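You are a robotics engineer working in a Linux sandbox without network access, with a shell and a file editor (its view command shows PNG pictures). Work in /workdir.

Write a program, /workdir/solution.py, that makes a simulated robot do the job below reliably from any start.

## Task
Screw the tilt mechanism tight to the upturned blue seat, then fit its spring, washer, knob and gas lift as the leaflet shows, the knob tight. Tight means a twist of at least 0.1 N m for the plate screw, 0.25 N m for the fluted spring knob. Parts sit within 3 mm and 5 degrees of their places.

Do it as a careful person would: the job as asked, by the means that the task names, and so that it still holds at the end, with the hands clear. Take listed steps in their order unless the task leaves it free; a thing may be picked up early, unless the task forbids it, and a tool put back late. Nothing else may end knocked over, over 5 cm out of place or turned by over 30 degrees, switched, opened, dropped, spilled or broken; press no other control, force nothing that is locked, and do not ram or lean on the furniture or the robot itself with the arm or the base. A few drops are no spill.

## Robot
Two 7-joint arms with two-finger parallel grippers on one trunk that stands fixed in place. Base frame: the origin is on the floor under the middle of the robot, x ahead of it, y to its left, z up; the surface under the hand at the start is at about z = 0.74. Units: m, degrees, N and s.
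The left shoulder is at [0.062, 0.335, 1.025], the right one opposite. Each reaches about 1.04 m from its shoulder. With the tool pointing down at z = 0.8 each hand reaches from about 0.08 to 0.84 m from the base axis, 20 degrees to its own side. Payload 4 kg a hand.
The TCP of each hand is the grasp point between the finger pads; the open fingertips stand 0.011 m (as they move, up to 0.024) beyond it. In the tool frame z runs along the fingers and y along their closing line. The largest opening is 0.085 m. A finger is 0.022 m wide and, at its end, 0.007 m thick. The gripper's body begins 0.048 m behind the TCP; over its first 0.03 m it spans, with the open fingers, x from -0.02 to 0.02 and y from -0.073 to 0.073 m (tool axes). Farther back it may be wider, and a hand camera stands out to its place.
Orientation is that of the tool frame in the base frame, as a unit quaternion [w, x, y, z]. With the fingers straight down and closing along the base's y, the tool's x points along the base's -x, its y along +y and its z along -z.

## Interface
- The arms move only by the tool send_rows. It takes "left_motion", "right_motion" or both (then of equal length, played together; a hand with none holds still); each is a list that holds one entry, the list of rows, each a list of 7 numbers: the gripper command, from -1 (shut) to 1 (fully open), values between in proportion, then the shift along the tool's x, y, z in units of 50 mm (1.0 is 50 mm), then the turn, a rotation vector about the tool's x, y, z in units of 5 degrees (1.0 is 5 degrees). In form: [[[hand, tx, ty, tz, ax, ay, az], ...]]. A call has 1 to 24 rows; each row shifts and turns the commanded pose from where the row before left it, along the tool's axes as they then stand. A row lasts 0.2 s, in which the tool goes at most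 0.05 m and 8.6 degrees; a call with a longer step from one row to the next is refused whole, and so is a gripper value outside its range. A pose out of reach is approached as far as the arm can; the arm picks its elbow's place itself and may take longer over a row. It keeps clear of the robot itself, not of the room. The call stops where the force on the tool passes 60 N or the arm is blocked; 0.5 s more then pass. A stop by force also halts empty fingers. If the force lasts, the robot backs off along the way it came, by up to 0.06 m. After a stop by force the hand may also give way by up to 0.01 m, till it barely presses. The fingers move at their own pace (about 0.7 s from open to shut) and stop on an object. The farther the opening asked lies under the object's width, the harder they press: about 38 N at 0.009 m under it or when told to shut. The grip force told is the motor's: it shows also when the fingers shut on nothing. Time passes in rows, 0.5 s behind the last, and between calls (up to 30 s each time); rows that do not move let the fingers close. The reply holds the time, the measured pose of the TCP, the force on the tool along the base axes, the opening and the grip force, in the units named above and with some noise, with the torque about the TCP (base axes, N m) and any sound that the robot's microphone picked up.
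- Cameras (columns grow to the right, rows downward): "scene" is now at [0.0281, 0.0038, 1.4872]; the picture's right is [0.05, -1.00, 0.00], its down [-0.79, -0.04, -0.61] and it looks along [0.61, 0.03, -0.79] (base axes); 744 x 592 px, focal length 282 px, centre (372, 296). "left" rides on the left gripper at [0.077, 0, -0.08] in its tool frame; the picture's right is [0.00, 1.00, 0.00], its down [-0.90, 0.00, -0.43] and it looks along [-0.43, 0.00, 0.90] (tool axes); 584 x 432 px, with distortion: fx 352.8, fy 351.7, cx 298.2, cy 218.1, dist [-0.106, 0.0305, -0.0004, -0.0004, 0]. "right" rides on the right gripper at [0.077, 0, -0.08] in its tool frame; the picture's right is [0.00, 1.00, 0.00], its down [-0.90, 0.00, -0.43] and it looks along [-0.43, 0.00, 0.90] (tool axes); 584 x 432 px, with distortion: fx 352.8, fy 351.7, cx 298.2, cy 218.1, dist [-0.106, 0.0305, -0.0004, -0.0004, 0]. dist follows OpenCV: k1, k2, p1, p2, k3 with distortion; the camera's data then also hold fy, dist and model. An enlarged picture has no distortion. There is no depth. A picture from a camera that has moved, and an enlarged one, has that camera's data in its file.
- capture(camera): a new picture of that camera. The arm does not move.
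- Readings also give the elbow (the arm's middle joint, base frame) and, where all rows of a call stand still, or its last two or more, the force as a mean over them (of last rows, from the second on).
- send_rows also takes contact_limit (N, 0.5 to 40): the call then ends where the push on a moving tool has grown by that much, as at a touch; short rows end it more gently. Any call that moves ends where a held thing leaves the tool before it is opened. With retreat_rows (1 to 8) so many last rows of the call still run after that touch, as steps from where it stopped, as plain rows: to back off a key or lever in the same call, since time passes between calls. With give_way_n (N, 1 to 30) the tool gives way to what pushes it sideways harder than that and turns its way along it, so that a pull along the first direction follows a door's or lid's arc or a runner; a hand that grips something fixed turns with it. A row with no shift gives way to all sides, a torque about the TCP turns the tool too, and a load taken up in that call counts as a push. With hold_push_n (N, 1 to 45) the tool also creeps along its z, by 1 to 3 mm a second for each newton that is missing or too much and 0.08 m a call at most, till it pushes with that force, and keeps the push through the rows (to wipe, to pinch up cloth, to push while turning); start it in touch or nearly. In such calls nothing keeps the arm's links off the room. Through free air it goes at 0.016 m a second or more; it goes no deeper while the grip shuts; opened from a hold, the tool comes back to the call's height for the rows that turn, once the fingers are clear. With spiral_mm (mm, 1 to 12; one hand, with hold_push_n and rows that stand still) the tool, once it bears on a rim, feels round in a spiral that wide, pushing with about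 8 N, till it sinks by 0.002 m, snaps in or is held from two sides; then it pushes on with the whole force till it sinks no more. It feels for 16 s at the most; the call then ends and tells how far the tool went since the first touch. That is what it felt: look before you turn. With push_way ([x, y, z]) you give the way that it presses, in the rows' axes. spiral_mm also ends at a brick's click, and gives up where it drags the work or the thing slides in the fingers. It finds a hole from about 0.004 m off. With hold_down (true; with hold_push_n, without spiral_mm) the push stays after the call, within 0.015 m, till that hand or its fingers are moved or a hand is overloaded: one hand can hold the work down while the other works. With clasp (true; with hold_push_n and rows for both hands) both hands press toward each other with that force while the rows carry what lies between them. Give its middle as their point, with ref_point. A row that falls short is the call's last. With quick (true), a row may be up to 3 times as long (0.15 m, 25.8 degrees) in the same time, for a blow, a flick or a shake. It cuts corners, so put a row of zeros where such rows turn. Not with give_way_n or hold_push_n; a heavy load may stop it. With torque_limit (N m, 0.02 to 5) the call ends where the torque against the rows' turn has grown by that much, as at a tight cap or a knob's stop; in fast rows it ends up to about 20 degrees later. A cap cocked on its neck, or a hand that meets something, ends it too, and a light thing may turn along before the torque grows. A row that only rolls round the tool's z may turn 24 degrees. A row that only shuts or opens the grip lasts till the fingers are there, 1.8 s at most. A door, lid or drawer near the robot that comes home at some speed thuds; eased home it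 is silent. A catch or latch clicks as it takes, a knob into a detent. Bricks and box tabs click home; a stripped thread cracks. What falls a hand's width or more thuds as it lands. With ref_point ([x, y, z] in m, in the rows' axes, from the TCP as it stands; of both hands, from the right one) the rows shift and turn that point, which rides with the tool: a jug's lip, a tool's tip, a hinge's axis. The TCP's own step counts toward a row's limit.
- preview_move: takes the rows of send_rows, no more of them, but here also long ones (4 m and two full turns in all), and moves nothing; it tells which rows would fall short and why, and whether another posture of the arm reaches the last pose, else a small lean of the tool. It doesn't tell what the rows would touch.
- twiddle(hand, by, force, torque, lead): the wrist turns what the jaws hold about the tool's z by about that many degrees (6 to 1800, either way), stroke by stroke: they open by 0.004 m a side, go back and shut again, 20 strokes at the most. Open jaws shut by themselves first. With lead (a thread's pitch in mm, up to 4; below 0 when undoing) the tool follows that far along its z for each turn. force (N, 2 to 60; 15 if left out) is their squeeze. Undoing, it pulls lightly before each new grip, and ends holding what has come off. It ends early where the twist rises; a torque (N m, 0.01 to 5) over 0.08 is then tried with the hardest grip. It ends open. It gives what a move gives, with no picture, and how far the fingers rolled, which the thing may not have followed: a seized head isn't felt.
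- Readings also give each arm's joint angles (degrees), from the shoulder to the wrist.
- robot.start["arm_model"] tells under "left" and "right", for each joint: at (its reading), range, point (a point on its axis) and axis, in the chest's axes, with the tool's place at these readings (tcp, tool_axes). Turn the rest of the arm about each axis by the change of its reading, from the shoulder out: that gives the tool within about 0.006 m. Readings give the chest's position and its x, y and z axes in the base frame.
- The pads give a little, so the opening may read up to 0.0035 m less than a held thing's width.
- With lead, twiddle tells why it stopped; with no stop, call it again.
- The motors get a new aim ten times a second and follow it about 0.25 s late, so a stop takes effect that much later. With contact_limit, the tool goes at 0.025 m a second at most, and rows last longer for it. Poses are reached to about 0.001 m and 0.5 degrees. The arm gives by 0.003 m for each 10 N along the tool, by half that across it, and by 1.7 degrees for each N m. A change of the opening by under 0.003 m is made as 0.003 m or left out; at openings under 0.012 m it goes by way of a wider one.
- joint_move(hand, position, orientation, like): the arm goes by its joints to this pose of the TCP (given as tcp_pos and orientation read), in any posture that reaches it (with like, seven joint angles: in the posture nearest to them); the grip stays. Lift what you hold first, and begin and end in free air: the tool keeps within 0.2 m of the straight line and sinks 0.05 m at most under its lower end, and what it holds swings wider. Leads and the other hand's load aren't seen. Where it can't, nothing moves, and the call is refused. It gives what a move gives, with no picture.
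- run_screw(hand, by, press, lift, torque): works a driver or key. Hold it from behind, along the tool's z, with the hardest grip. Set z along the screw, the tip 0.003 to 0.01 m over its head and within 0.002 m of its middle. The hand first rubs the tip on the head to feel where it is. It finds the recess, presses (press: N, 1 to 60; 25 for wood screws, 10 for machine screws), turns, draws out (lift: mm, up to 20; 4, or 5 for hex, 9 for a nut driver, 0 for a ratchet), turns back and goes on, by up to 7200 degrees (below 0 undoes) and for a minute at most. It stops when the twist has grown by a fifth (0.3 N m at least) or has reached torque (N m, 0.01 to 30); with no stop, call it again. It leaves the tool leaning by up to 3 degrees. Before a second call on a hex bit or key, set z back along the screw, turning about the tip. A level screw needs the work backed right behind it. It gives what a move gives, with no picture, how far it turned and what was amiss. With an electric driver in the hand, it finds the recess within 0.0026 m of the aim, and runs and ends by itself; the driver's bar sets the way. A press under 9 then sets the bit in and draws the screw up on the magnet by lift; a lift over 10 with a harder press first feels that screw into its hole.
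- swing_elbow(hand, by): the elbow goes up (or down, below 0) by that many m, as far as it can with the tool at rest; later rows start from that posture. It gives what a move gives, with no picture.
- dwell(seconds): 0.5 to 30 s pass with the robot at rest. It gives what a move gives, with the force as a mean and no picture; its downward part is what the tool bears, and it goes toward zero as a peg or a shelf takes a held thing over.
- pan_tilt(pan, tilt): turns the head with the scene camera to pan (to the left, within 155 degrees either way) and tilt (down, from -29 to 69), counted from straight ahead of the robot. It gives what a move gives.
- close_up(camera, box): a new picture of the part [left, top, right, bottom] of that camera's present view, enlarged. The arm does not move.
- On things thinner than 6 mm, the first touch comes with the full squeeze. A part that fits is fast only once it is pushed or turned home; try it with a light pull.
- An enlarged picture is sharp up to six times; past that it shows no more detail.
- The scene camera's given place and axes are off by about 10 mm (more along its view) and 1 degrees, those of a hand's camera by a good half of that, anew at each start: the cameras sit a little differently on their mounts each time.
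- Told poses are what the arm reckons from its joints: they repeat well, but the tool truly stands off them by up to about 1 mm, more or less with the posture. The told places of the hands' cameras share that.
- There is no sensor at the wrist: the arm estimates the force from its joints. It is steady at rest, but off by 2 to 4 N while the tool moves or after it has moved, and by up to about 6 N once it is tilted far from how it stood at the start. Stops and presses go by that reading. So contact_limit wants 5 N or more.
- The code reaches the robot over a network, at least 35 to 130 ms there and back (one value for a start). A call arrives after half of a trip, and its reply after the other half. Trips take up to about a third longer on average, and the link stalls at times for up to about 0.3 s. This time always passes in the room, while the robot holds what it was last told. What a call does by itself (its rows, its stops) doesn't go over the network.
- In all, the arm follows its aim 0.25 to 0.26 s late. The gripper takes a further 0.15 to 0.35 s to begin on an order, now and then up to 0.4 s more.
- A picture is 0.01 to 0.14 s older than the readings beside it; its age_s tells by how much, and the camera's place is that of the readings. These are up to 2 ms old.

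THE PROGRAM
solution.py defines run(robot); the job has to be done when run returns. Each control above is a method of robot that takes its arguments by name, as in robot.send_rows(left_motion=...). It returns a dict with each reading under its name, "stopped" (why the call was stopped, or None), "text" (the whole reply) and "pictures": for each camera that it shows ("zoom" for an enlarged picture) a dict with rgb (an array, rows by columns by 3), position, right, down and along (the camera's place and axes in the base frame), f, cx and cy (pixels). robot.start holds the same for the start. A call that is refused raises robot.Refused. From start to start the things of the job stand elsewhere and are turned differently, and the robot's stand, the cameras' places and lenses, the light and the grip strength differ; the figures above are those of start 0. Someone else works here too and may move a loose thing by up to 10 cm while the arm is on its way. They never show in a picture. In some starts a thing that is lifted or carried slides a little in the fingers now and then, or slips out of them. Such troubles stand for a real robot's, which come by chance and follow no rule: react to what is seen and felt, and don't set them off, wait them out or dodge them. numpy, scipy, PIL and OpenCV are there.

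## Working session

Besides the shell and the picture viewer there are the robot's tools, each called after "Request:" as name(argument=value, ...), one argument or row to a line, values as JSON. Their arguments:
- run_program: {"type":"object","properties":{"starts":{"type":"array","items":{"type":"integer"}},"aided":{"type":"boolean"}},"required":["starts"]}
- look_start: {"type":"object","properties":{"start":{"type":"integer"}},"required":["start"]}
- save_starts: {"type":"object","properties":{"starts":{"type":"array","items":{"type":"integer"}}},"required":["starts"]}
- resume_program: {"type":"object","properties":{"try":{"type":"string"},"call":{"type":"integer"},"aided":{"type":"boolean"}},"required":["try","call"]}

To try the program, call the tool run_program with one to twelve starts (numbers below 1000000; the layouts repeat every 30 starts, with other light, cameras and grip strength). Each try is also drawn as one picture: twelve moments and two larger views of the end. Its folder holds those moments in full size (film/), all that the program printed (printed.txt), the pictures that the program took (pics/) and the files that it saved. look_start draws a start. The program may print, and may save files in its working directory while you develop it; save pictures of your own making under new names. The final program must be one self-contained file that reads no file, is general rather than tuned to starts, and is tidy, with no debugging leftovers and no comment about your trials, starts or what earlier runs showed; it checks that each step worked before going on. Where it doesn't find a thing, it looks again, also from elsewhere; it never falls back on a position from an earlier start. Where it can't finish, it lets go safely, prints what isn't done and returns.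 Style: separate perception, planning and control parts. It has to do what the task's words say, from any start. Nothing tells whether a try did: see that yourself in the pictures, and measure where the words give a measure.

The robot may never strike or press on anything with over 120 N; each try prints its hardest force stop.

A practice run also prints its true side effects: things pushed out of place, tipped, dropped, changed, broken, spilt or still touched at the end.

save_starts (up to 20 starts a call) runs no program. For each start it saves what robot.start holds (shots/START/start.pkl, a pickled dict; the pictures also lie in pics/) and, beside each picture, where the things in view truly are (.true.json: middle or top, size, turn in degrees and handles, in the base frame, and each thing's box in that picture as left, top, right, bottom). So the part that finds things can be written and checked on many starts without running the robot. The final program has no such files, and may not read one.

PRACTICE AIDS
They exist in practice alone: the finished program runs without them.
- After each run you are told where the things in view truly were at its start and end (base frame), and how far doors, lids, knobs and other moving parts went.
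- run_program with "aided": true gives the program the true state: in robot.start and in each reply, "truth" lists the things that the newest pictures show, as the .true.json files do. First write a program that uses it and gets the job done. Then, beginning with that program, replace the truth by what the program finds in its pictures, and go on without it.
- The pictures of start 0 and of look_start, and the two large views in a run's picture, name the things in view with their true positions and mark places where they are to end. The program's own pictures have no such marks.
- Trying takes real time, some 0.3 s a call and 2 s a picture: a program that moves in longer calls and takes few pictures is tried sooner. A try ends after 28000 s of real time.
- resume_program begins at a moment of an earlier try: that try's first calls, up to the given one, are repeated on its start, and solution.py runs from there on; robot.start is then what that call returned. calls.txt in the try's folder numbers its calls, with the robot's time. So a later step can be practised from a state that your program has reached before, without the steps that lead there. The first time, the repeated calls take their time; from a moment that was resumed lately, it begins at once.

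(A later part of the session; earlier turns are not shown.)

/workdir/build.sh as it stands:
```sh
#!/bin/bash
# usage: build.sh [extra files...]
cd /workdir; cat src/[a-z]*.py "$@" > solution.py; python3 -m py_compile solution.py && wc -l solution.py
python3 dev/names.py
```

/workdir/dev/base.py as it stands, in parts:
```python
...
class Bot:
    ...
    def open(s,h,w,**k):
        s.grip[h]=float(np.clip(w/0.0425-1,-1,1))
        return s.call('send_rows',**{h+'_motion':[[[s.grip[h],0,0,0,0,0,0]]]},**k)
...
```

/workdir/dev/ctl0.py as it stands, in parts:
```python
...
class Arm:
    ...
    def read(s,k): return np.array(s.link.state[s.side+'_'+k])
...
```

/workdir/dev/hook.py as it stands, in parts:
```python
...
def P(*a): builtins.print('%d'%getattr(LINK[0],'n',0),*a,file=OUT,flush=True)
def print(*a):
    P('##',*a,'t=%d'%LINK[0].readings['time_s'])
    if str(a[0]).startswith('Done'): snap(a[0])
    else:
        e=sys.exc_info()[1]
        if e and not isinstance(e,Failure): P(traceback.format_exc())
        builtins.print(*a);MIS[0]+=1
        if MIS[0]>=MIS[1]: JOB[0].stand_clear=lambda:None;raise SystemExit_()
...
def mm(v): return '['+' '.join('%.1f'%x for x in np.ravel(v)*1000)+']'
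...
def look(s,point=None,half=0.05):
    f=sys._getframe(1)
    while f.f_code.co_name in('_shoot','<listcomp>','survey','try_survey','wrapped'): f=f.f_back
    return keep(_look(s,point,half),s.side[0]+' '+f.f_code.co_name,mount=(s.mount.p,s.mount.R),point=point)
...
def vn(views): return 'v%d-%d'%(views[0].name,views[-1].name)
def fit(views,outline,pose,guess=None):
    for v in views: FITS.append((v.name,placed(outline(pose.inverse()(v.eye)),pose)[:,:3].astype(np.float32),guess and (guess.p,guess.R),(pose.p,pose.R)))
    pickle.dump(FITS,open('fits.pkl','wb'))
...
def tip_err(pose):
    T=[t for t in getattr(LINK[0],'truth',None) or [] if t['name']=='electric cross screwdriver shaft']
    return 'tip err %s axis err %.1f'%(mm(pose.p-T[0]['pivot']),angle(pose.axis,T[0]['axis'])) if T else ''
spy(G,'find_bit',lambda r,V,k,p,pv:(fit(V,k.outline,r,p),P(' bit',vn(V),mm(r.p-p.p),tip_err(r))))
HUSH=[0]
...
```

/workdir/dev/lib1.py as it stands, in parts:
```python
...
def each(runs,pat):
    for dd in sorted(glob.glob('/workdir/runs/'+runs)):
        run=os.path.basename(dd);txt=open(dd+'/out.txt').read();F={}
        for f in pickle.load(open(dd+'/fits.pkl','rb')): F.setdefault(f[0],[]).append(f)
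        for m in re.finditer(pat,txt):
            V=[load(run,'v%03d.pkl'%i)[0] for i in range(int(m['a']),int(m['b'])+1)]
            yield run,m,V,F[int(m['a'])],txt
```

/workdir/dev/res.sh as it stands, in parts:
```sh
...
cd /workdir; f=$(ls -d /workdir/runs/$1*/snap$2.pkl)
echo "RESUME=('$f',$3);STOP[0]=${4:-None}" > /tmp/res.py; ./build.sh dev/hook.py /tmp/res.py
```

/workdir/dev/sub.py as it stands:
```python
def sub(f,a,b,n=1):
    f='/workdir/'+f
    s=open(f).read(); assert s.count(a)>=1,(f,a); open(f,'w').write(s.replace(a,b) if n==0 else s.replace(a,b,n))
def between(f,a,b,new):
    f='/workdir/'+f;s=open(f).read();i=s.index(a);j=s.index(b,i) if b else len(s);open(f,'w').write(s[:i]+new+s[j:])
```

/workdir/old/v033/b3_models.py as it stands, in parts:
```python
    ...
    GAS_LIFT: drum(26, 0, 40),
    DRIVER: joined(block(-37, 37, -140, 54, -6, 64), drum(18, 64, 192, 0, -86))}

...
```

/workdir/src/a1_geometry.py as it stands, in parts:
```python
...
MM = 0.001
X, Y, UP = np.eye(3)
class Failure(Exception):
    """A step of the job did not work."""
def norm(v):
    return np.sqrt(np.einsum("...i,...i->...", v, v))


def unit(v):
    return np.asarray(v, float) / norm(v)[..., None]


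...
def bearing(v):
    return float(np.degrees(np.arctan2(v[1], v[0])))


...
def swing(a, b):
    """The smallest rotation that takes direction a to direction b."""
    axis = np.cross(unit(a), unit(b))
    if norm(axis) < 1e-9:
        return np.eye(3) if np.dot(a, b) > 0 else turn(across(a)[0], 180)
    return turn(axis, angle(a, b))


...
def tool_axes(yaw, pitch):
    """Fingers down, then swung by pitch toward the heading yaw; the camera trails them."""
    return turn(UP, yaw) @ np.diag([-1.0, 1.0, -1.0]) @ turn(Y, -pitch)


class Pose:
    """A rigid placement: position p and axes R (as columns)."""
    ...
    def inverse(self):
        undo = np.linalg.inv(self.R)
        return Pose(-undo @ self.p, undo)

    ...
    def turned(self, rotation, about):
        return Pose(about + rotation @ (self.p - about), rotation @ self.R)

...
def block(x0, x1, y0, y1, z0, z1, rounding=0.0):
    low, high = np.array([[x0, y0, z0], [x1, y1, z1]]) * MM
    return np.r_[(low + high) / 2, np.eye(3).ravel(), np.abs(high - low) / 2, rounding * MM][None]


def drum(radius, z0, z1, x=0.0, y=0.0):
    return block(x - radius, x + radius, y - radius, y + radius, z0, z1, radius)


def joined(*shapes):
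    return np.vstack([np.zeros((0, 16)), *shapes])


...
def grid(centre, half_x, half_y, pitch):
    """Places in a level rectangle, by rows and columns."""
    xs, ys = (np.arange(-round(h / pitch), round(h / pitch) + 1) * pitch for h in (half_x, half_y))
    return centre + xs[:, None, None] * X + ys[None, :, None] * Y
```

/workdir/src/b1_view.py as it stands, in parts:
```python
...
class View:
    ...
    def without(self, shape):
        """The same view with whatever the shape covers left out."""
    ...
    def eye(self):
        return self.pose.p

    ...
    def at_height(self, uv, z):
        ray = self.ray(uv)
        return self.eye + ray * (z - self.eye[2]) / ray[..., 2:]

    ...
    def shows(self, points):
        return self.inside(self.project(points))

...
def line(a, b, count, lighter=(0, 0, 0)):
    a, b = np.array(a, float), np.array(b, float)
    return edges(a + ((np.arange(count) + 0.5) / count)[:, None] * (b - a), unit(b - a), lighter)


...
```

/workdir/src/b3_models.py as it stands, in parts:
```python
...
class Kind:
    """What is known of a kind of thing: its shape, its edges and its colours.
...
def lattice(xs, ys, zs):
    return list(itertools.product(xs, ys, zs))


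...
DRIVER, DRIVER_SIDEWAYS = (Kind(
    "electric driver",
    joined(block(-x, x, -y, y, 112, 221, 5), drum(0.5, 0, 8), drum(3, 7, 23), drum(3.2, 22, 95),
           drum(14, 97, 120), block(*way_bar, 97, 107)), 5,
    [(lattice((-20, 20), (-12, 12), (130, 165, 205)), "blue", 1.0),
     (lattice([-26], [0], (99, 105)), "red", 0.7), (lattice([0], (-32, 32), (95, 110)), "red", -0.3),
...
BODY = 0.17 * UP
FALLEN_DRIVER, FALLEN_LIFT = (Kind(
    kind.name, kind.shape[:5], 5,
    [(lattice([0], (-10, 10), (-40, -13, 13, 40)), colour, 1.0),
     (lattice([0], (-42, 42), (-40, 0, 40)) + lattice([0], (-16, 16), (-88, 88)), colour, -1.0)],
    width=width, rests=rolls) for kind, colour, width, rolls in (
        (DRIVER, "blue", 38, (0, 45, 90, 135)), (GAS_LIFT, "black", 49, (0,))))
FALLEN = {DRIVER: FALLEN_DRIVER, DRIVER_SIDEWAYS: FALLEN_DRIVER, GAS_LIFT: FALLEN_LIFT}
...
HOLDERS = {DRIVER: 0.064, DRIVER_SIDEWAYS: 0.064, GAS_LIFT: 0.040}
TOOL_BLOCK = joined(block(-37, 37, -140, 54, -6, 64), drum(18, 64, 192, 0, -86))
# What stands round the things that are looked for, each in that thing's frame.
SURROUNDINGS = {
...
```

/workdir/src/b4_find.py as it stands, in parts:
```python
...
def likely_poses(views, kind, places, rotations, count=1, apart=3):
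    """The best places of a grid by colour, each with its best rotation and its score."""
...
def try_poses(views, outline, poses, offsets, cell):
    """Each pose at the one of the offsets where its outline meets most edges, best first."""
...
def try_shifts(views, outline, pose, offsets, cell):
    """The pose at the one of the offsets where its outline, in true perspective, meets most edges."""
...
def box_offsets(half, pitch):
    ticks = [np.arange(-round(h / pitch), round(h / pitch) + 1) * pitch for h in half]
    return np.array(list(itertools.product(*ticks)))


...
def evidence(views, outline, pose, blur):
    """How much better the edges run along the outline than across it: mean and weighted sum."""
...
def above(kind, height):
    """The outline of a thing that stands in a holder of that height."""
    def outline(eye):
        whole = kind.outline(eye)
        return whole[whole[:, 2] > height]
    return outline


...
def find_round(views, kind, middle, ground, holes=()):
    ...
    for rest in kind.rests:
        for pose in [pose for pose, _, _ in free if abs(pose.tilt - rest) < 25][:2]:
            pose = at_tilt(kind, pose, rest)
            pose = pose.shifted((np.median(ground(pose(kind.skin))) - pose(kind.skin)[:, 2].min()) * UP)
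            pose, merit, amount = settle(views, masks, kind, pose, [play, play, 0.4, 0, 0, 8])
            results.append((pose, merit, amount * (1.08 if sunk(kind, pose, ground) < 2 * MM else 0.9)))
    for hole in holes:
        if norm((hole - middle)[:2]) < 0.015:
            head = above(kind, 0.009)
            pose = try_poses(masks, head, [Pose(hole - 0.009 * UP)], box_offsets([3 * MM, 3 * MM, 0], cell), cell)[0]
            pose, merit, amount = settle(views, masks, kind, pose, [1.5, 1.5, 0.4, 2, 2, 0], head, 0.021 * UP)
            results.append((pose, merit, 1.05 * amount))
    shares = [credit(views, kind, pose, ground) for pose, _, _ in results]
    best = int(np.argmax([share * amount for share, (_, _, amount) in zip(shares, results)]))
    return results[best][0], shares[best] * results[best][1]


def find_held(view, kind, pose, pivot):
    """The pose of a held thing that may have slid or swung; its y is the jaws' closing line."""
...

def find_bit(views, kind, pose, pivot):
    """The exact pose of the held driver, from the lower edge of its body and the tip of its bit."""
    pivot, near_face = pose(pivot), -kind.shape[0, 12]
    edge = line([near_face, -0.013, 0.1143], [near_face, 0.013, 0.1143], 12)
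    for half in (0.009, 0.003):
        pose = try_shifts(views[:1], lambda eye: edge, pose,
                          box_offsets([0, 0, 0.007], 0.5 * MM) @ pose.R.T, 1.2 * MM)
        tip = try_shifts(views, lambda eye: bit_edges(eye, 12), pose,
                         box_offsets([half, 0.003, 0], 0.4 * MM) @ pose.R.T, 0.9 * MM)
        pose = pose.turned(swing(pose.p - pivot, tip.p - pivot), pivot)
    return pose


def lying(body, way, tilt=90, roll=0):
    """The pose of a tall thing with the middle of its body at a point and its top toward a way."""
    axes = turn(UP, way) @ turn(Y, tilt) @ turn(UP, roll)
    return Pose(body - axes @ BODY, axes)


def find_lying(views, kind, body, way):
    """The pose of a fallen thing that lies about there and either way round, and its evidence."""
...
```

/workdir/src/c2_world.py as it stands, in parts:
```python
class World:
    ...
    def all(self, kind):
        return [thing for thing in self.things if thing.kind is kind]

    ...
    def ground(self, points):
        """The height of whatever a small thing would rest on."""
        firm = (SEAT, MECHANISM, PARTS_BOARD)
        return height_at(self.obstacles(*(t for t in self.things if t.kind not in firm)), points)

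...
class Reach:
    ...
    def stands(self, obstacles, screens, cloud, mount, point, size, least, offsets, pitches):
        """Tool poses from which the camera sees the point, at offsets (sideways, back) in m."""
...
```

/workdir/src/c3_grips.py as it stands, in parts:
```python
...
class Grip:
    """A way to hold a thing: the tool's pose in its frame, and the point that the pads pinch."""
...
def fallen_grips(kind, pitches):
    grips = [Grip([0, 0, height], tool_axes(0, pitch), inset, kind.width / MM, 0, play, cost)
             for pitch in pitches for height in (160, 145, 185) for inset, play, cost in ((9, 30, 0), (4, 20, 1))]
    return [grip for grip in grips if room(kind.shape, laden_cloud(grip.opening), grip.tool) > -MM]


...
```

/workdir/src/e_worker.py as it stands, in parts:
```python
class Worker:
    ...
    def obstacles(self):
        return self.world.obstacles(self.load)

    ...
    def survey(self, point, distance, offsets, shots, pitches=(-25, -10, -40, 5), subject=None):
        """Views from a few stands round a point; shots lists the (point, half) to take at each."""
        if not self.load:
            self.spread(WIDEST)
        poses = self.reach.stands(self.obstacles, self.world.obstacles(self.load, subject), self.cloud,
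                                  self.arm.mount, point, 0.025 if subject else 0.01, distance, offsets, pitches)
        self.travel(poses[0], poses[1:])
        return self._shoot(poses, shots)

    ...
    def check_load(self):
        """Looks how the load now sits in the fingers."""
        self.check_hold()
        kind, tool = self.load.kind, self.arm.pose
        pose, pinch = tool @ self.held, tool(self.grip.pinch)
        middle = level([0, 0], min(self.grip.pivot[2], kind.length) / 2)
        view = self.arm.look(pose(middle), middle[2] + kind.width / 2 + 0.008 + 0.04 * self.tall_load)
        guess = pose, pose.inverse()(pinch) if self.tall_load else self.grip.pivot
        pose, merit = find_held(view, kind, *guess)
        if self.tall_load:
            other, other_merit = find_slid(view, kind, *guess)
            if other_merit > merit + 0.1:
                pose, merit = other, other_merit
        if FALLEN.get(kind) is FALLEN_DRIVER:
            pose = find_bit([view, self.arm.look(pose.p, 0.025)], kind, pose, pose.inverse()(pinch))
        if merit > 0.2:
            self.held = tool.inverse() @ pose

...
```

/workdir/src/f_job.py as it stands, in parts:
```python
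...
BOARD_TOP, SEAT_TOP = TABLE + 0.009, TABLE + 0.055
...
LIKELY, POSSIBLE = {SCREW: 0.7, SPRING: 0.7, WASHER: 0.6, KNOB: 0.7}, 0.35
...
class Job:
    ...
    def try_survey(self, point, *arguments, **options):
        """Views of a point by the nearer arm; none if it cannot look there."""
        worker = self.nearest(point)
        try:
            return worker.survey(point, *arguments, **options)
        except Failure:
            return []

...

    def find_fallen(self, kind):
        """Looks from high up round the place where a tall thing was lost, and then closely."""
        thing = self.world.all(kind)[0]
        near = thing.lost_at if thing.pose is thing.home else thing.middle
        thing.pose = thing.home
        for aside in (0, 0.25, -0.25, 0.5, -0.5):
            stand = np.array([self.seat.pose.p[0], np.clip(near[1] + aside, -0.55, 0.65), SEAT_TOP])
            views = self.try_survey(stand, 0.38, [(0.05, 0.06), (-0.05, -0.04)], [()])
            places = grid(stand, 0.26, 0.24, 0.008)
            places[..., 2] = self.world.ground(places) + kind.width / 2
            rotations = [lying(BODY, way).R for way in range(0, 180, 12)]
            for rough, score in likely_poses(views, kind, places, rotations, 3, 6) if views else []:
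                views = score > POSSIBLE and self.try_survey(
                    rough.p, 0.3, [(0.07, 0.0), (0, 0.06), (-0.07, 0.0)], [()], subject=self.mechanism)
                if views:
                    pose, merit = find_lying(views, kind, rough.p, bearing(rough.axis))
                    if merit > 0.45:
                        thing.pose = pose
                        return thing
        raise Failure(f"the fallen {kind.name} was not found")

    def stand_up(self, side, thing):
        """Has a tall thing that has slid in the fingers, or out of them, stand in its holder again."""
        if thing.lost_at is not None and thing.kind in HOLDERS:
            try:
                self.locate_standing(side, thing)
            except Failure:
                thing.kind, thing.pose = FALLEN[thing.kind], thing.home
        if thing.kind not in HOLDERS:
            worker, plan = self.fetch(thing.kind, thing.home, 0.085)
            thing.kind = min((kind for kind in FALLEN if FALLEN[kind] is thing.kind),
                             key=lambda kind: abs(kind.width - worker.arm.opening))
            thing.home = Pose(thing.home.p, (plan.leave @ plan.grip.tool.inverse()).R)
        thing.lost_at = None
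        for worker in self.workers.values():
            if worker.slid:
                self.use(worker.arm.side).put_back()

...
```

```bash
cd /workdir && grep -n -B12 -A8 "left the tool" runs/034_start25/out.txt | cut -c1-220 | head -40; sed -n 1005,1020p runs/034_start25/calls.txt | cut -c1-150; grep -E "^10(0[5-9]|1[0-9]) " runs/034_start25/trace.txt | cut -c1-200; echo; grep -B14 -A6 "left the tool" runs/044_start24/out.txt | cut -c1-200 | head -40;  grep -E "^21(6[0-9]) " runs/044_start24/trace.txt | cut -c1-200
```

```text
191-870 inspect knob [1.8] err [-1.1 0.1 0.5] tilt 0/0
192-870 ## Done: fitting the knob. t=1042
193-876   joint_move left
194-975    send_rows stopped in row 15 (left hand): the torque grew by the amount asked; the commanded pose is now the measured one []
195-980    send_rows stopped in row 7 (left hand): the torque grew by the amount asked; the commanded pose is now the measured one []
196-984   wind True
197-993  near proud v143-144 [-1.3 -1.5 0.3] q 0.60
198-993 inspect knob [0.3] err [-0.0 0.7 -0.5] tilt 0/0
199-993 ## Done: tightening the knob. t=1325
200-1000 level gas lift v145-146 [728.9 383.6 749.0] -0.0 q 0.46 err [-24.1 -1.4 0.5] tilt 0/0
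201-1006  near take_standing v147-147 [-4.2 -3.2 0.1] q 0.32
202-1013  took gas lift op [45.6] off [1.2 2.3 2.5] F [2.  3.2 2.2]
203:1014    send_rows stopped in row 8 (left hand): the held thing left the tool; the commanded pose is now the measured one []
204:1014 ## Mishap: the left arm was stopped: stopped in row 8 (left hand): the held thing left the tool; the commanded pose is now the measured one. t=1345
205-1021   joint_move left
206-1026 level gas lift v148-149 [759.1 379.0 828.0] -45.1 q 0.11 err [5.1 66.0 176.5] tilt 0/95
207-1032 level gas lift v150-151 [812.1 356.2 828.0] -45.1 q 0.13 err [58.1 43.2 176.5] tilt 0/95
208-1038 level gas lift v152-153 [748.1 326.8 828.0] -45.1 q 0.19 err [-5.9 13.8 176.5] tilt 0/95
209-1044 level gas lift v154-155 [760.2 335.5 828.0] -45.1 q 0.15 err [6.2 22.5 176.5] tilt 0/95
210-1044 ## Mishap: the gas lift was not found. t=1368
211-1052 level gas lift v156-157 [756.9 379.4 828.0] -45.1 q 0.11 err [2.9 66.4 176.5] tilt 0/95
212-1059 level gas lift v158-159 [799.9 367.4 828.0] -45.1 q 0.13 err [45.9 54.4 176.5] tilt 0/95
1005 1340.8 s send_rows
1006 1341.9 s send_rows
1007 1343.3 s send_rows
1008 1345.1 s send_rows
1009 1346.5 s send_rows
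1010 1348.2 s send_rows
1011 1349.3 s send_rows
1012 1349.5 s preview_move
1013 1352.0 s send_rows
1014 1353.0 s send_rows
1015 1355.7 s joint_move
1016 1355.8 s preview_move
1017 1357.1 s send_rows
1018 1357.2 s close_up
1019 1358.9 s send_rows
1020 1358.9 s close_up
1005 1335.8 send_rows l 2  [674.8 437.5 886.9] F [0.7, 0.1, -1.4] T [-0.24, -0.11, 0.0] op [79.2] 
1007 1336.6 send_rows l 1  [674.8 437.5 886.9] F [0.7, 0.0, -1.4] T [-0.24, -0.13, 0.01] op [79.2] 
1008 1338.0 send_rows l 4  [707.0 406.0 887.1] F [1.9, 1.2, -0.4] T [-0.21, 0.07, -0.17] op [79.2] 
1009 1338.9 send_rows l 2  [715.2 397.3 886.0] F [1.0, 2.0, -0.8] T [-0.35, 0.11, -0.21] op [79.2] 
1010 1339.8 send_rows l 2  [715.8 396.5 887.3] F [1.2, 1.2, -1.1] T [-0.22, -0.11, -0.09] op [79.2] 
1011 1340.8 send_rows l 2  [715.8 396.4 885.8] F [1.0, 1.1, 0.0] T [-0.3, 0.0, -0.01] op [79.2] 
1012 1341.9 send_rows l 3 {'contact_limit': 9} [724.3 388.5 886.5] F [-0.1, 1.6, -0.2] T [-0.2, -0.14, -0.13] op [79.2] 
1013 1343.3 send_rows l 1  [725.5 390.5 889.0] F [2.0, 3.2, 2.2] T [-0.12, -0.12, 0.1] op [45.6] 
1014 1345.1 send_rows l 8  [725.3 388.3 968.0] F [1.8, 0.2, -1.8] T [-0.26, -0.02, -0.14] op [35.7] stopped in row 8 (left hand): the held t
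1015 1346.5 send_rows l 1  [725.2 387.8 967.7] F [2.3, 1.1, -1.5] T [-0.31, -0.01, -0.26] op [78.8] 
1016 1348.2 send_rows l 6  [675.7 438.8 988.7] F [2.7, 1.0, -2.1] T [-0.27, 0.06, -0.24] op [78.8] 
1017 1349.3 send_rows l 1  [675.6 438.5 988.8] F [2.6, 1.1, -2.1] T [-0.32, 0.03, -0.23] op [85.3] 
1019 1352.0 send_rows l 9  [631.8 247.8 1109.5] F [1.1, 0.6, -0.9] T [-0.17, 0.01, -0.01] op [85.3] 

2130    send_rows None ['heard: click']
2132   drive True seat [([0.718, 0.105, 0.767], -90.0)]
2140  near find_hole v290-291 [-2.1 -0.7 -0.0] q 0.61
2140  near screw_height v290-291 [2.0 -0.5 -5.5] q 0.77
2140 screw 1 [-17.5] askew [1.1]
2147  near find_hole v292-293 [-0.0 -0.1 0.0] q 0.85
2147  near screw_height v292-293 [0.4 -0.9 -0.1] q 0.73
2147 screw 2 [-12.1] askew [1.0]
2148  held electric driver v294-294 foot [-2.6 -1.6 0.3] turn 1.3 q 0.65 err [-4.1 -2.7 -41.0] tilt 2/3
2156    send_rows None ['heard: click']
2158   drive True seat [([0.719, 0.105, 0.767], -90.0)]
2164  near find_hole v295-296 [-0.1 -0.0 0.0] q 0.87
2164  near screw_height v295-296 [0.1 -1.1 -4.8] q 0.71
2164 screw 2 [-16.8] askew [1.1]
2167    send_rows stopped in row 5 (right hand): the held thing left the tool; the commanded pose is now the measured one []
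2167 ## Mishap: the right arm was stopped: stopped in row 5 (right hand): the held thing left the tool; the commanded pose is now the measured one. t=2624
2169 ## Done: screwing the mechanism tight. t=2628
2180  flat v297-298 [-0.3 0.3 0.0] -0.32 q 0.92
2180 plan left spring [638.2 -160.1 770.0] final cost 1.4 25 25 w [35.0]
2188  near pick v299-299 [1.1 -0.3 1.0] q 0.68
2195  took spring op [34.8] off [-0.4 0.0 -0.1] F [ 1.2 -2.1  0. ]
2196 ## Mishap: the left arm finds no way. t=2663
2161 2621.4 send_rows r 3  [619.5 186.7 959.4] F [-1.5, 3.1, -3.9] T [-0.08, -0.08, -0.03] op [42.0] 
2163 2622.6 send_rows r 3  [640.5 152.3 959.8] F [-2.8, 3.8, -2.9] T [-0.23, 0.0, -0.28] op [42.0] 
2167 2624.7 send_rows r 20  [640.3 29.0 963.0] F [-1.9, 1.7, -0.6] T [0.02, -0.08, -0.14] op [28.3] stopped in row 5 (right hand): the held 
2168 2626.6 send_rows r 1  [640.3 29.2 963.2] F [-1.9, 1.9, -0.4] T [0.01, -0.08, -0.14] op [70.9] 
2169 2628.3 send_rows r 6  [575.2 1.8 982.6] F [-2.6, 0.5, -0.5] T [0.23, -0.03, 0.09] op [70.9] 
```

```bash
cd /workdir && sed -n 1,150p src/b1_view.py; grep -n "SIDEWAYS" -r src dev/*.py | cut -c1-160
```

```text
# ======================================================================================
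# Perception
# ======================================================================================

TONE = np.array([[1 / 3, 1 / 3, 1 / 3], [-1.0, 0.0, 1.0], [-0.5, 1.0, -0.5]], np.float32)


def camera_pose(picture):
    axes = np.column_stack([picture["right"], picture["down"], picture["along"]])
    return Pose(picture["position"], spin(rotvec(axes)))


def sample(image, uv):
    """Bilinear values of an image at pixel places of any shape."""
    flat = np.asarray(uv, np.float32).reshape(-1, 2)
    padded = np.concatenate([flat, np.zeros((1024 - len(flat) % 1024, 2), np.float32)])
    values = cv2.remap(image, padded.reshape(-1, 1024, 2), None, cv2.INTER_LINEAR,
                       borderMode=cv2.BORDER_REPLICATE)
    return values.reshape(len(padded), -1)[:len(flat)].reshape(uv.shape[:-1] + image.shape[2:])


def ramp(values, zero, one):
    return np.clip((values - zero) / (one - zero), 0, 1)


def disc(radius):
    return cv2.getStructuringElement(cv2.MORPH_ELLIPSE, (2 * round(radius) + 1,) * 2)


class View:
    """An undistorted picture with the pose of its camera."""

    def __init__(self, picture, pose):
        self.rgb = np.asarray(picture["rgb"], np.float32)
        self.pose = pose
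        self.f = picture["f"]
        self.centre = np.array([picture["cx"], picture["cy"]]) - 0.5
        self.size = np.array(self.rgb.shape[1::-1])
        self.tone = np.log(self.rgb + 12.0) @ TONE.T
        self._slopes, self._features = {}, {}
        self.free = np.zeros(self.rgb.shape[:2], np.uint8)
        self.free[2:-2, 2:-2] = 1

    def without(self, shape):
        """The same view with whatever the shape covers left out."""
        view = copy.copy(self)
        view.free = self.free.copy()
        for solid in shape:
            corners = self.project(rims(solid)).clip(-20000, 20000)
            cv2.fillConvexPoly(view.free, cv2.convexHull(corners.astype(np.int32)), 0)
        return view

    @property
    def eye(self):
        return self.pose.p

    def project(self, points):
        local = (np.asarray(points) - self.pose.p) @ self.pose.R
        return self.centre + self.f * local[..., :2] / np.maximum(local[..., 2:], 1e-3)

    def ray(self, uv):
        xy = (np.asarray(uv, float) - self.centre) / self.f
        return unit(np.concatenate([xy, np.ones_like(xy[..., :1])], -1) @ self.pose.R.T)

    def at_height(self, uv, z):
        ray = self.ray(uv)
        return self.eye + ray * (z - self.eye[2]) / ray[..., 2:]

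    def inside(self, uv):
        return sample(self.free, uv) > 0

    def shows(self, points):
        return self.inside(self.project(points))

    def middle_of(self, points):
        """The middle of those of the points that are in view, or else of all."""
        shown = self.shows(points)
        chosen = points[shown | ~shown.any()]
        return chosen.sum(0) / max(len(chosen), 1)

    def pixels(self, length, point):
        """How many pixels a length spans at the point."""
        return self.f * length / max((np.asarray(point) - self.eye) @ self.pose.axis, 0.02)

    def slopes(self, blur):
        """The change of log colour across a step of that blur: rows, columns, colour by way."""
        blur = max(0.7, round(blur * 2) / 2)
        if blur not in self._slopes:
            soft = cv2.GaussianBlur(self.tone, (0, 0), blur)
            self._slopes[blur] = [cv2.Sobel(soft, cv2.CV_32F, dx, 1 - dx) * (blur * 2.5 / 8)
                                  for dx in (1, 0)]
        return self._slopes[blur]

    def contrast(self, uv, normal, signed, blur):
        """The step in log colour along the normals; signed ones count only dark to light."""
        gx, gy = self.slopes(blur)
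        step = sample(gx, uv) * normal[..., :1] + sample(gy, uv) * normal[..., 1:]
        return np.where(signed, np.maximum(step[..., 0], 0), norm(step)) * self.inside(uv)

    def weave(self, points):
        """The faint variations of brightness, as of cloth, at the points; nought out of view."""
        grain = self.pixels(0.3 * MM, points.reshape(-1, 3).mean(0))
        fine, coarse = (cv2.GaussianBlur(self.tone[..., 0], (0, 0), k * grain) for k in (1, 3))
        uv = self.project(points)
        return sample(np.clip(fine - coarse, -0.02, 0.02), uv) * self.inside(uv)

    def feature(self, name, point):
        """From 0 to 1 for each pixel, how much it looks as the name says."""
        if name not in self._features:
            self._features[name] = self._metal(point) if name == "metal" else self._colour(name)
        return self._features[name]

    def of_feature(self, name, point):
        """The same view with one feature for a picture."""
        view = copy.copy(self)
        view.tone, view._slopes = np.dstack([0.3 * self.feature(name, point)] * 3), {}
        return view

    def _colour(self, name):
        light, blue, green = cv2.split(cv2.GaussianBlur(self.tone, (0, 0), 1.0))
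        shade = np.percentile(light, 90) - light
        neutral = ramp(np.abs(blue), 0.45, 0.25)
        return {"blue": ramp(blue, 0.45, 0.7), "brown": ramp(blue, -0.15, -0.75),
                "red": ramp(green, -0.2, -0.4), "grey": neutral * ramp(shade, 0.3, 0.6),
                "black": neutral * ramp(shade, 0.7, 1.3),
                "white": 0.5 + 0.5 * np.tanh((blue - shade + 0.2) / 0.4)}[name]

    def _metal(self, point):
        """Patches that are crowded with crisp detail, as threads and coils are."""
        detail = cv2.GaussianBlur(self.tone, (0, 0), 1.0) - cv2.GaussianBlur(self.tone, (0, 0), 2.2)
        power = sum(cv2.Sobel(detail, cv2.CV_32F, dx, 1 - dx) ** 2 for dx in (0, 1))
        crisp = np.sqrt((power[..., 0] + 0.5 * power[..., 1]) * np.exp(self.tone[..., 0]))
        crisp = cv2.GaussianBlur(crisp, (0, 0), 0.8)
        gap, core = (disc(self.pixels(size * MM, point)) for size in (0.4, 1.5))
        masks = []
        for threshold in np.median(crisp) * np.array([2.1, 2.6, 3.2, 4.0]):
            mask = cv2.morphologyEx(np.uint8(crisp > threshold), cv2.MORPH_CLOSE, gap)
            mask = cv2.morphologyEx(np.uint8(ndimage.binary_fill_holes(mask)), cv2.MORPH_OPEN, core)
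            masks.append(cv2.erode(mask, disc(3)))
        return np.mean(masks, 0, np.float32)


# An outline is an array with a row for each sample of a model's edges: its place, the edge's
# direction, and the way toward the lighter side (zeros where either side may be lighter).

def edges(points, tangents, lighter=(0, 0, 0)):
    return np.hstack(np.broadcast_arrays(points, tangents, np.asarray(lighter, float)))


src/c3_grips.py:18:                  DRIVER_SIDEWAYS: Grip([0, 0, 138], tool_axes(0, 45), 16, 34, play=28),
src/b3_models.py:146:DRIVER, DRIVER_SIDEWAYS = (Kind(
src/b3_models.py:185:FALLEN = {DRIVER: FALLEN_DRIVER, DRIVER_SIDEWAYS: FALLEN_DRIVER, GAS_LIFT: FALLEN_LIFT}
src/b3_models.py:189:HOLDERS = {DRIVER: 0.064, DRIVER_SIDEWAYS: 0.064, GAS_LIFT: 0.040}
src/b3_models.py:196:    DRIVER: TOOL_BLOCK, DRIVER_SIDEWAYS: TOOL_BLOCK}
dev/x2.py:13:    P('stood',thing.kind is DRIVER_SIDEWAYS,[(t['centre'],t['tilt'],t['yaw']) for t in true(thing.kind.name)],[t['now'] for t in LINK[0].truth if t
```

```bash
cd /workdir && for s in 4 7 12; do echo == $s; grep -E "gas lift|driver" runs/046_start$s/sight.txt | awk '{print $1,$3,$4,$5}' | head -42 | paste - - - ; done; grep -E "dropped" runs/046_start*/out.txt
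```

```text
== 4
electric v25-26 0.733 402	electric v25-26 0.694 101	electric v25-26 0.660 128
gas v52-53 0.776 732	gas v52-53 0.576 901	gas v52-53 0.249 1034
gas v60-61 0.839 433	gas v60-61 0.600 814	gas v60-61 0.382 666
gas v71-72 0.874 774	gas v71-72 0.250 1151	gas v71-72 0.198 1469
gas v76-77 0.750 488	gas v76-77 0.693 687	gas v76-77 0.626 401
gas v87-88 0.782 738	gas v87-88 0.761 920	gas v87-88 0.383 986
gas v98-99 0.962 414	gas v98-99 0.587 605	gas v98-99 0.471 870
gas v109-110 0.884 774	gas v109-110 0.203 1188	gas v109-110 0.187 1469
gas v114-115 0.750 488	gas v114-115 0.679 687	gas v114-115 0.410 1014
gas v125-126 0.778 738	gas v125-126 0.774 920	gas v125-126 0.385 893
gas v136-137 0.899 433	gas v136-137 0.680 810	gas v136-137 0.550 1011
gas v147-148 0.830 777	gas v147-148 0.200 1321	gas v147-148 0.186 915
gas v152-153 0.771 275	gas v152-153 0.752 687	gas v152-153 0.599 454
== 7
electric v25-26 0.782 114	electric v25-26 0.637 287	electric v25-26 0.527 191
electric v31-32 0.722 117	electric v31-32 0.700 498	electric v31-32 0.667 480
electric v37-38 0.750 330	electric v37-38 0.721 117	electric v37-38 0.660 364
gas v62-63 0.763 251	gas v62-63 0.714 123	gas v62-63 0.648 197
gas v73-74 0.948 216	gas v73-74 0.473 86	gas v73-74 0.400 73
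gas v84-85 0.793 436	gas v84-85 0.745 255	gas v84-85 0.635 120
gas v95-96 0.573 475	gas v95-96 0.499 523	gas v95-96 0.468 604
gas v106-107 0.758 251	gas v106-107 0.734 129	gas v106-107 0.651 197
gas v117-118 0.975 216	gas v117-118 0.472 86	gas v117-118 0.406 490
gas v128-129 0.820 436	gas v128-129 0.746 246	gas v128-129 0.634 120
gas v139-140 0.585 475	gas v139-140 0.472 523	gas v139-140 0.469 555
gas v144-145 0.926 248	gas v144-145 0.484 545	gas v144-145 0.435 628
gas v155-156 0.531 609	gas v155-156 0.477 517	gas v155-156 0.418 605
gas v166-167 0.851 193	gas v166-167 0.665 171	gas v166-167 0.662 121
== 12
electric v25-26 0.778 164	electric v25-26 0.743 97	electric v25-26 0.499 91
electric v36-37 0.733 65	electric v36-37 0.714 181	electric v36-37 0.692 84
electric v47-48 0.865 99	electric v47-48 0.732 160	electric v47-48 0.680 50
electric v58-59 0.758 116	electric v58-59 0.714 181	electric v58-59 0.714 64
electric v69-70 0.500 1000	electric v69-70 0.488 1000	electric v69-70 0.000 1000
electric v77-78 0.667 1000	electric v77-78 0.632 1000	electric v77-78 0.625 1000
electric v88-89 0.778 164	electric v88-89 0.742 97	electric v88-89 0.499 91
electric v99-100 0.733 65	electric v99-100 0.714 181	electric v99-100 0.683 70
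gas v122-123 0.886 194	gas v122-123 0.720 237	gas v122-123 0.629 275
gas v141-142 0.899 198	gas v141-142 0.643 73	gas v141-142 0.498 69
gas v152-153 0.878 453	gas v152-153 0.385 715	gas v152-153 0.360 565
gas v163-164 0.710 463	gas v163-164 0.378 549	gas v163-164 0.356 747
gas v174-175 0.805 335	gas v174-175 0.619 230	gas v174-175 0.537 230
gas v185-186 0.879 197	gas v185-186 0.638 104	gas v185-186 0.497 33
runs/046_start1/out.txt:145 dropped [([0.748, -0.199, 0.818], 93, -85.0)]
runs/046_start1/out.txt:532 dropped [([0.565, 0.067, 0.917], 19, -88.0)]
runs/046_start12/out.txt:117 dropped [([0.843, -0.118, 0.778], 106, -47.0)]
runs/046_start12/out.txt:447 dropped [([0.697, 0.236, 0.918], 9, -89.0)]
runs/046_start12/out.txt:557 dropped [([0.708, 0.236, 0.822], 80, 180.0)]
runs/046_start4/out.txt:121 dropped [([0.67, -0.003, 0.949], 10, -91.0)]
runs/046_start4/out.txt:431 dropped [([0.544, -0.004, 0.82], 91, 28.0)]
runs/046_start7/out.txt:122 dropped [([0.717, -0.035, 0.831], 77, -97.0)]
runs/046_start7/out.txt:424 dropped [([0.692, 0.131, 0.918], 1, -90.0)]
runs/046_start7/out.txt:860 dropped [([0.572, -0.077, 0.949], 10, 177.0)]
```

```bash
cd /workdir && cat dev/sub.py && cat > /tmp/e1.py <<'E'
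exec(open('/workdir/dev/sub.py').read())
between('b3_models','DRIVER, DRIVER_SIDEWAYS = (Kind(','GAS_LIFT = Kind(','''DRIVER = Kind(
    "electric driver",
    joined(block(-21, 21, -21, 21, 114, 220, 7), drum(0.5, 0, 8), drum(3, 7, 23), drum(3.2, 22, 95),
           drum(14, 97, 120), block(-27, 17, -4, 4, 97, 107)), 5,
    [(lattice((-20, 20), (-12, 12), (130, 165, 205)), "blue", 1.0),
     (lattice([-26], [0], (99, 105)), "red", 0.7), (lattice([0], (-32, 32), (95, 110)), "red", -0.3),
     (lattice([-35], (-40, -10, 20), (15, 50)), "brown", 0.6),
     (lattice([-35], [70], (15, 40)), "brown", -0.3)],
    bit_edges, width=42)
''')
E
python3 - <<'E'
import re
print(open('/workdir/dev/sub.py').read())
E
```

```text
def sub(f,a,b,n=1):
    f='/workdir/'+f
    s=open(f).read(); assert s.count(a)>=1,(f,a); open(f,'w').write(s.replace(a,b) if n==0 else s.replace(a,b,n))
def between(f,a,b,new):
    f='/workdir/'+f;s=open(f).read();i=s.index(a);j=s.index(b,i) if b else len(s);open(f,'w').write(s[:i]+new+s[j:])
def sub(f,a,b,n=1):
    f='/workdir/'+f
    s=open(f).read(); assert s.count(a)>=1,(f,a); open(f,'w').write(s.replace(a,b) if n==0 else s.replace(a,b,n))
def between(f,a,b,new):
    f='/workdir/'+f;s=open(f).read();i=s.index(a);j=s.index(b,i) if b else len(s);open(f,'w').write(s[:i]+new+s[j:])
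```

```bash
cd /workdir && sed -i "s#between('b3_models'#between('src/b3_models.py'#" /tmp/e1.py && cat >> /tmp/e1.py <<'E'
sub('src/b3_models.py','''(DRIVER, "blue", 38, (0, 45, 90, 135))''','''(DRIVER, "blue", 42, (0, 45))''')
sub('src/b3_models.py','DRIVER_SIDEWAYS: FALLEN_DRIVER, ','')
sub('src/b3_models.py','DRIVER_SIDEWAYS: 0.064, ','')
sub('src/b3_models.py','''TOOL_BLOCK = joined(block(-37, 37, -140, 54, -6, 64), drum(18, 64, 192, 0, -86))
''','')
sub('src/b3_models.py','''DRIVER: TOOL_BLOCK, DRIVER_SIDEWAYS: TOOL_BLOCK}''','''DRIVER: joined(block(-37, 37, -140, 54, -6, 64), drum(18, 64, 192, 0, -86))}''')
sub('src/c3_grips.py','''                  DRIVER_SIDEWAYS: Grip([0, 0, 138], tool_axes(0, 45), 16, 34, play=28),
''','')
sub('src/c3_grips.py','for height in (160, 145, 185) for inset','for height in (150, 135, 175) for inset')
between('src/b4_find.py','def find_bit(','def lying(','''def find_bit(views, pose, pivot):
    """The exact pose of the held driver, from the lower edge of its body and the tip of its bit."""
    pivot, bit = pose(pivot), functools.partial(bit_edges, count=12)
    edge = line([-0.017, -0.013, 0.1143], [-0.017, 0.013, 0.1143], 12)
    for half in (0.009, 0.003):
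        pose = try_shifts(views[:1], lambda eye: edge, pose,
                          box_offsets([0, 0, 0.007], 0.5 * MM) @ pose.R.T, 1.2 * MM)
        tip = try_shifts(views, bit, pose, box_offsets([half, 0.003, 0], 0.4 * MM) @ pose.R.T, 0.9 * MM)
        pose = pose.turned(swing(pose.p - pivot, tip.p - pivot), pivot)
    return pose, evidence(views[1:], bit, pose, 0.3 * MM)[0]


''')
sub('src/e_worker.py','''        if FALLEN.get(kind) is FALLEN_DRIVER:
            pose = find_bit([view, self.arm.look(pose.p, 0.025)], kind, pose, pose.inverse()(pinch))
''','''        if kind is DRIVER and view.shows(pose(-0.003 * UP)):
            exact, seen = find_bit([view, self.arm.look(pose.p, 0.025)], pose, pose.inverse()(pinch))
            pose = exact if seen > 0.15 else pose
''')
sub('src/f_job.py','''            thing.kind = min((kind for kind in FALLEN if FALLEN[kind] is thing.kind),
                             key=lambda kind: abs(kind.width - worker.arm.opening))
''','''            thing.kind = next(kind for kind in FALLEN if FALLEN[kind] is thing.kind)
''')
between('src/f_job.py','    def find_fallen(','    def stand_up(','''    def find_fallen(self, kind):
        """Looks from high up round the place where a tall thing was lost, and then closely."""
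        thing, tried = self.world.all(kind)[0], []
        near = thing.lost_at if thing.pose is thing.home else thing.middle
        thing.pose = thing.home
        rotations = [lying(BODY, way).R for way in range(0, 180, 12)]
        for aside in (0, 0.25, -0.25, 0.5, -0.5):
            stand = np.array([self.seat.pose.p[0], np.clip(near[1] + aside, -0.55, 0.65), SEAT_TOP])
            views = [view.without(self.mechanism.shape)
                     for view in self.try_survey(stand, 0.38, [(0.05, 0.06), (-0.05, -0.04)], [()])]
            places = grid(stand, 0.22, 0.24, 0.008)
            places[..., 2] = self.world.ground(places) + kind.width / 2
            for rough, score in likely_poses(views, kind, places, rotations, 4, 6) if views else []:
                if score < POSSIBLE or any(norm(rough.p - other) < 0.02 for other in tried):
                    continue
                tried.append(rough.p)
                views = self.try_survey(rough.p, 0.3, [(0.07, 0.0), (0, 0.06), (-0.07, 0.0)], [()],
                                        subject=self.mechanism)
                pose, merit = find_lying(views, kind, rough.p, bearing(rough.axis)) if views else (None, 0)
                if merit > 0.48:
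                    thing.pose = pose
                    return thing
        raise Failure(f"the fallen {kind.name} was not found")

''')
sub('src/b1_view.py','''    def at_height(self, uv, z):
        ray = self.ray(uv)
        return self.eye + ray * (z - self.eye[2]) / ray[..., 2:]

''','')
sub('dev/hook.py',"""lambda r,V,k,p,pv:(fit(V,k.outline,r,p),P(' bit',vn(V),mm(r.p-p.p),tip_err(r))))""","""lambda r,V,p,pv:(fit(V,DRIVER.outline,r[0],p),P(' bit',vn(V),mm(r[0].p-p.p),'q %.2f'%r[1],tip_err(r[0]))))""")
sub('dev/x2.py',"thing.kind is DRIVER_SIDEWAYS,","")
E
python3 /tmp/e1.py; grep -n "find_bit" dev/*.py | cut -c1-200; grep -n "\.ray(" src/*.py dev/*.py | cut -c1-140; cat > /tmp/t3.py <<'E'
exec(open('/workdir/dev/lib1.py').read())
for run,m,V,F,txt in each('04[56]*',r'bit v(?P<a>\d+)-(?P<b>\d+) '):
    T=[t for t in V[0].d['truth'] if t['name']=='electric cross screwdriver shaft']
    g=Pose(*F[-1][2]);g,q0=find_held(V[0],DRIVER,g,0.132*UP)
    p,q=find_bit(V,g,0.132*UP)
    print(run,m['a'],bool(V[0].shows(g(-0.003*UP))),'%.2f %.2f'%(q0,q),mm(g.p-T[0]['pivot']),mm(p.p-T[0]['pivot']))
E
python3 /tmp/t3.py
```

```text
dev/dry_stubs.py:37:G['find_bit']=lambda v,k,p,pv:p
dev/hook.py:99:spy(G,'find_bit',lambda r,V,p,pv:(fit(V,DRIVER.outline,r[0],p),P(' bit',vn(V),mm(r[0].p-p.p),'q %.2f'%r[1],tip_err(r[0]))))
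dev/n10.py:5:def find_bit(view,pose,pivot,body,b=bit,cell=0.9):
dev/n10.py:19:    score(lambda v,g,old:find_bit(v,g,P,B(114.4)),'114.4')
dev/n10.py:20:    score(lambda v,g,old:find_bit(v,g,P,B(114.4),cell=0.7),'114.4 .7')
dev/n10.py:22:    score(lambda v,g,old:find_bit(v,g,P,B(114.4),cell=1.2),'114.4 1.2')
dev/n10.py:23:    score(lambda v,g,old:find_bit(v,g,P,B(114.0),cell=0.9),'114.0')Traceback (most recent call last):
  File "/tmp/t3.py", line 2, in <module>
    for run,m,V,F,txt in each('04[56]*',r'bit v(?P<a>\d+)-(?P<b>\d+) '):
                         ~~~~^^^^^^^^^^^^^^^^^^^^^^^^^^^^^^^^^^^^^^^^^^
  File "<string>", line 13, in each
FileNotFoundError: [Errno 2] No such file or directory: '/workdir/runs/045_start1/fits.pkl'
```

```bash
cd /workdir && sed -i "s/04\[56\]\*/046*/" /tmp/t3.py && python3 /tmp/t3.py; sed -i "s/G\['find_bit'\]=lambda v,k,p,pv:p/G['find_bit']=lambda v,p,pv:(p,1)/" dev/dry_stubs.py; python3 - <<'E'
exec(open('/workdir/dev/sub.py').read())
sub('src/b1_view.py','''    def ray(self, uv):
        xy = (np.asarray(uv, float) - self.centre) / self.f
        return unit(np.concatenate([xy, np.ones_like(xy[..., :1])], -1) @ self.pose.R.T)

''','')
E
./build.sh && python3 dev/names.py -u; awk 'length>110{print FILENAME": "FNR}' src/*.py; cat dev/dryall.sh; ls /tmp/dry | head -3
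```

```text
046_start1 15 True 0.73 0.93 [-1.6 1.0 -0.3] [-1.6 1.0 -0.3]
046_start1 46 False 0.61 0.00 [-2.2 1.3 -2.0] [-14.2 -5.0 0.4]
046_start1 48 False 0.49 0.00 [-14.8 -5.9 0.9] [-26.8 -12.2 2.3]
046_start1 50 False 0.44 0.00 [-23.6 -12.3 1.3] [-35.7 -18.6 1.3]
046_start12 15 True 0.71 0.90 [-0.8 -0.3 0.0] [0.0 -0.4 -0.5]
046_start4 15 True 0.69 0.83 [0.1 -0.2 -0.6] [-0.3 -0.2 -0.1]
046_start4 34 False 0.62 0.00 [0.0 0.5 -2.5] [-12.0 -5.8 -0.2]
046_start4 36 False 0.46 0.00 [-13.2 -3.0 1.4] [-25.3 -9.1 2.3]
046_start4 38 False 0.51 0.00 [-26.6 -7.7 2.0] [-38.8 -13.9 1.8]
046_start7 15 True 0.71 0.87 [-0.2 0.4 0.9] [-0.2 0.4 0.9]
046_start7 46 False 0.66 0.01 [-1.8 0.7 -0.3] [9.8 1.5 7.9]
046_start7 48 False 0.56 0.27 [8.6 -0.4 1.3] [20.6 -0.5 6.4]
2812 solution.py
unused local skin spacing
unused local finger_shapes gap
unused local finger_shapes rear
unused local finger_shapes wide
unused local slopes soft
unused local flanks count
unused local flanks half
unused local solid_edges eye
unused local misses x
unused local circle radius
unused local circle z
unused local lambda eye
unused local all_hole_edges eye
unused local all_hole_edges count
unused local head_edges eye
unused local insert_edges eye
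unused local rack_edges eye
unused local likely_poses views
unused local likely_poses kind
unused local likely_poses places
unused local try_poses outline
unused local try_poses uv
unused local try_poses steps
unused local try_poses total
unused local box_offsets pitch
unused local fit_pose outline
unused local axes_at step
unused local sunk ground
unused local masked points
unused local lambda eye
unused local find_lying body
unused local find_lying way
unused local all kind
unused local sweep a
unused local sweep unturned
unused local routes z
unused local routes x
unused local glimpses away
unused local glimpses back
unused local glimpses up
unused local stands middle
unused local fallen_grips kind
unused local fitting_grips height
unused local fitting_grips inset
unused local turned_round axes
unused local plan_transfer doubt
unused local plan_fitting site
unused local plan_stroke knob
unused local plan_stroke span
unused local plan_stroke first
unused local clear_depth cloud
unused local clear_depth tool
unused local reseat foot
unused local over_holes worker
unused set()
unused methods []
unused attrs set()
long 3 117
src/b4_find.py: 285
src/c3_grips.py: 23
src/e_worker.py: 127
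#!/bin/bash
cd /workdir; rm -f /tmp/dry/*; L=${@:-0 1 2 3 4 5 6 7 8 9 10 11 12 13 15 16 17 18 19 20 21 22 23 24 25 26 27 28 29}
echo $L | tr ' ' '\n' | xargs -P2 -I{} sh -c 'timeout 200 python3 dev/dry.py {} -v > /tmp/dry/{}.txt 2>&1'
cd /tmp/dry; for f in $(ls | sort -n); do grep -v "Done\|plan \|^  File\|^    [a-z~^]" $f | cut -c1-150 | awk '!s[substr($0,1,40)]++' | head -4; done
24.txt
3.txt
```

```bash
cd /workdir && python3 - <<'E'
exec(open('/workdir/dev/sub.py').read())
sub('src/e_worker.py','exact if seen > 0.15','exact if seen > 0.35')
sub('src/b4_find.py','''            head = above(kind, 0.009)
            pose = try_poses(masks, head, [Pose(hole - 0.009 * UP)], box_offsets([3 * MM, 3 * MM, 0], cell), cell)[0]
''','''            head, offsets = above(kind, 0.009), box_offsets([3 * MM, 3 * MM, 0], cell)
            pose = try_poses(masks, head, [Pose(hole - 0.009 * UP)], offsets, cell)[0]
''')
sub('src/c3_grips.py','''             for pitch in pitches for height in (150, 135, 175) for inset, play, cost in ((9, 30, 0), (4, 20, 1))]''','''             for pitch in pitches for height in (150, 135, 175)
             for inset, play, cost in ((9, 30, 0), (4, 20, 1))]''')
sub('src/e_worker.py','''        poses = self.reach.stands(self.obstacles, self.world.obstacles(self.load, subject), self.cloud,
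                                  self.arm.mount, point, 0.025 if subject else 0.01, distance, offsets, pitches)
''','''        screens, size = self.world.obstacles(self.load, subject), 0.025 if subject else 0.01
        poses = self.reach.stands(self.obstacles, screens, self.cloud, self.arm.mount, point, size,
                                  distance, offsets, pitches)
''')
E
./build.sh && time dev/dryall.sh 3 24 7 12; tail -n2 /tmp/dry/*.txt | cut -c1-150; ./build.sh dev/hook.py; mkdir -p old/v047 && cp src/* old/v047/
```

```text
2814 solution.py
3 wind False 10 [array([ 0.648, -0.02 ,  0.823]), array([ 0.648, -0.02 ,  0.865]), array([ 0.648, -0.02 ,  0.878])] [ 0.648 -0.02   0.879]
3 END pics 136 joint moves 10 [t=822 n=755 cpu=17]
7 wind False 10 [array([ 0.648, -0.091,  0.823]), array([ 0.648, -0.091,  0.865]), array([ 0.648, -0.091,  0.879])] [ 0.648 -0.091  0.879]
7 END pics 140 joint moves 7 [t=825 n=800 cpu=23]
12 END pics 134 joint moves 12 [t=733 n=705 cpu=20]
24 END pics 146 joint moves 22 [t=875 n=820 cpu=28]
==> /tmp/dry/12.txt <==
12 Done: fitting the gas lift. [t=726 n=702 cpu=20]
12 END pics 134 joint moves 12 [t=733 n=705 cpu=20]

==> /tmp/dry/24.txt <==
24 Done: fitting the gas lift. [t=869 n=817 cpu=28]
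24 END pics 146 joint moves 22 [t=875 n=820 cpu=28]

==> /tmp/dry/3.txt <==
3 Done: fitting the gas lift. [t=815 n=752 cpu=17]
3 END pics 136 joint moves 10 [t=822 n=755 cpu=17]

==> /tmp/dry/7.txt <==
7 Done: fitting the gas lift. [t=816 n=797 cpu=23]
7 END pics 140 joint moves 7 [t=825 n=800 cpu=23]
2939 solution.py
real	0m49.310s
user	1m29.735s
sys	0m0.679s
```

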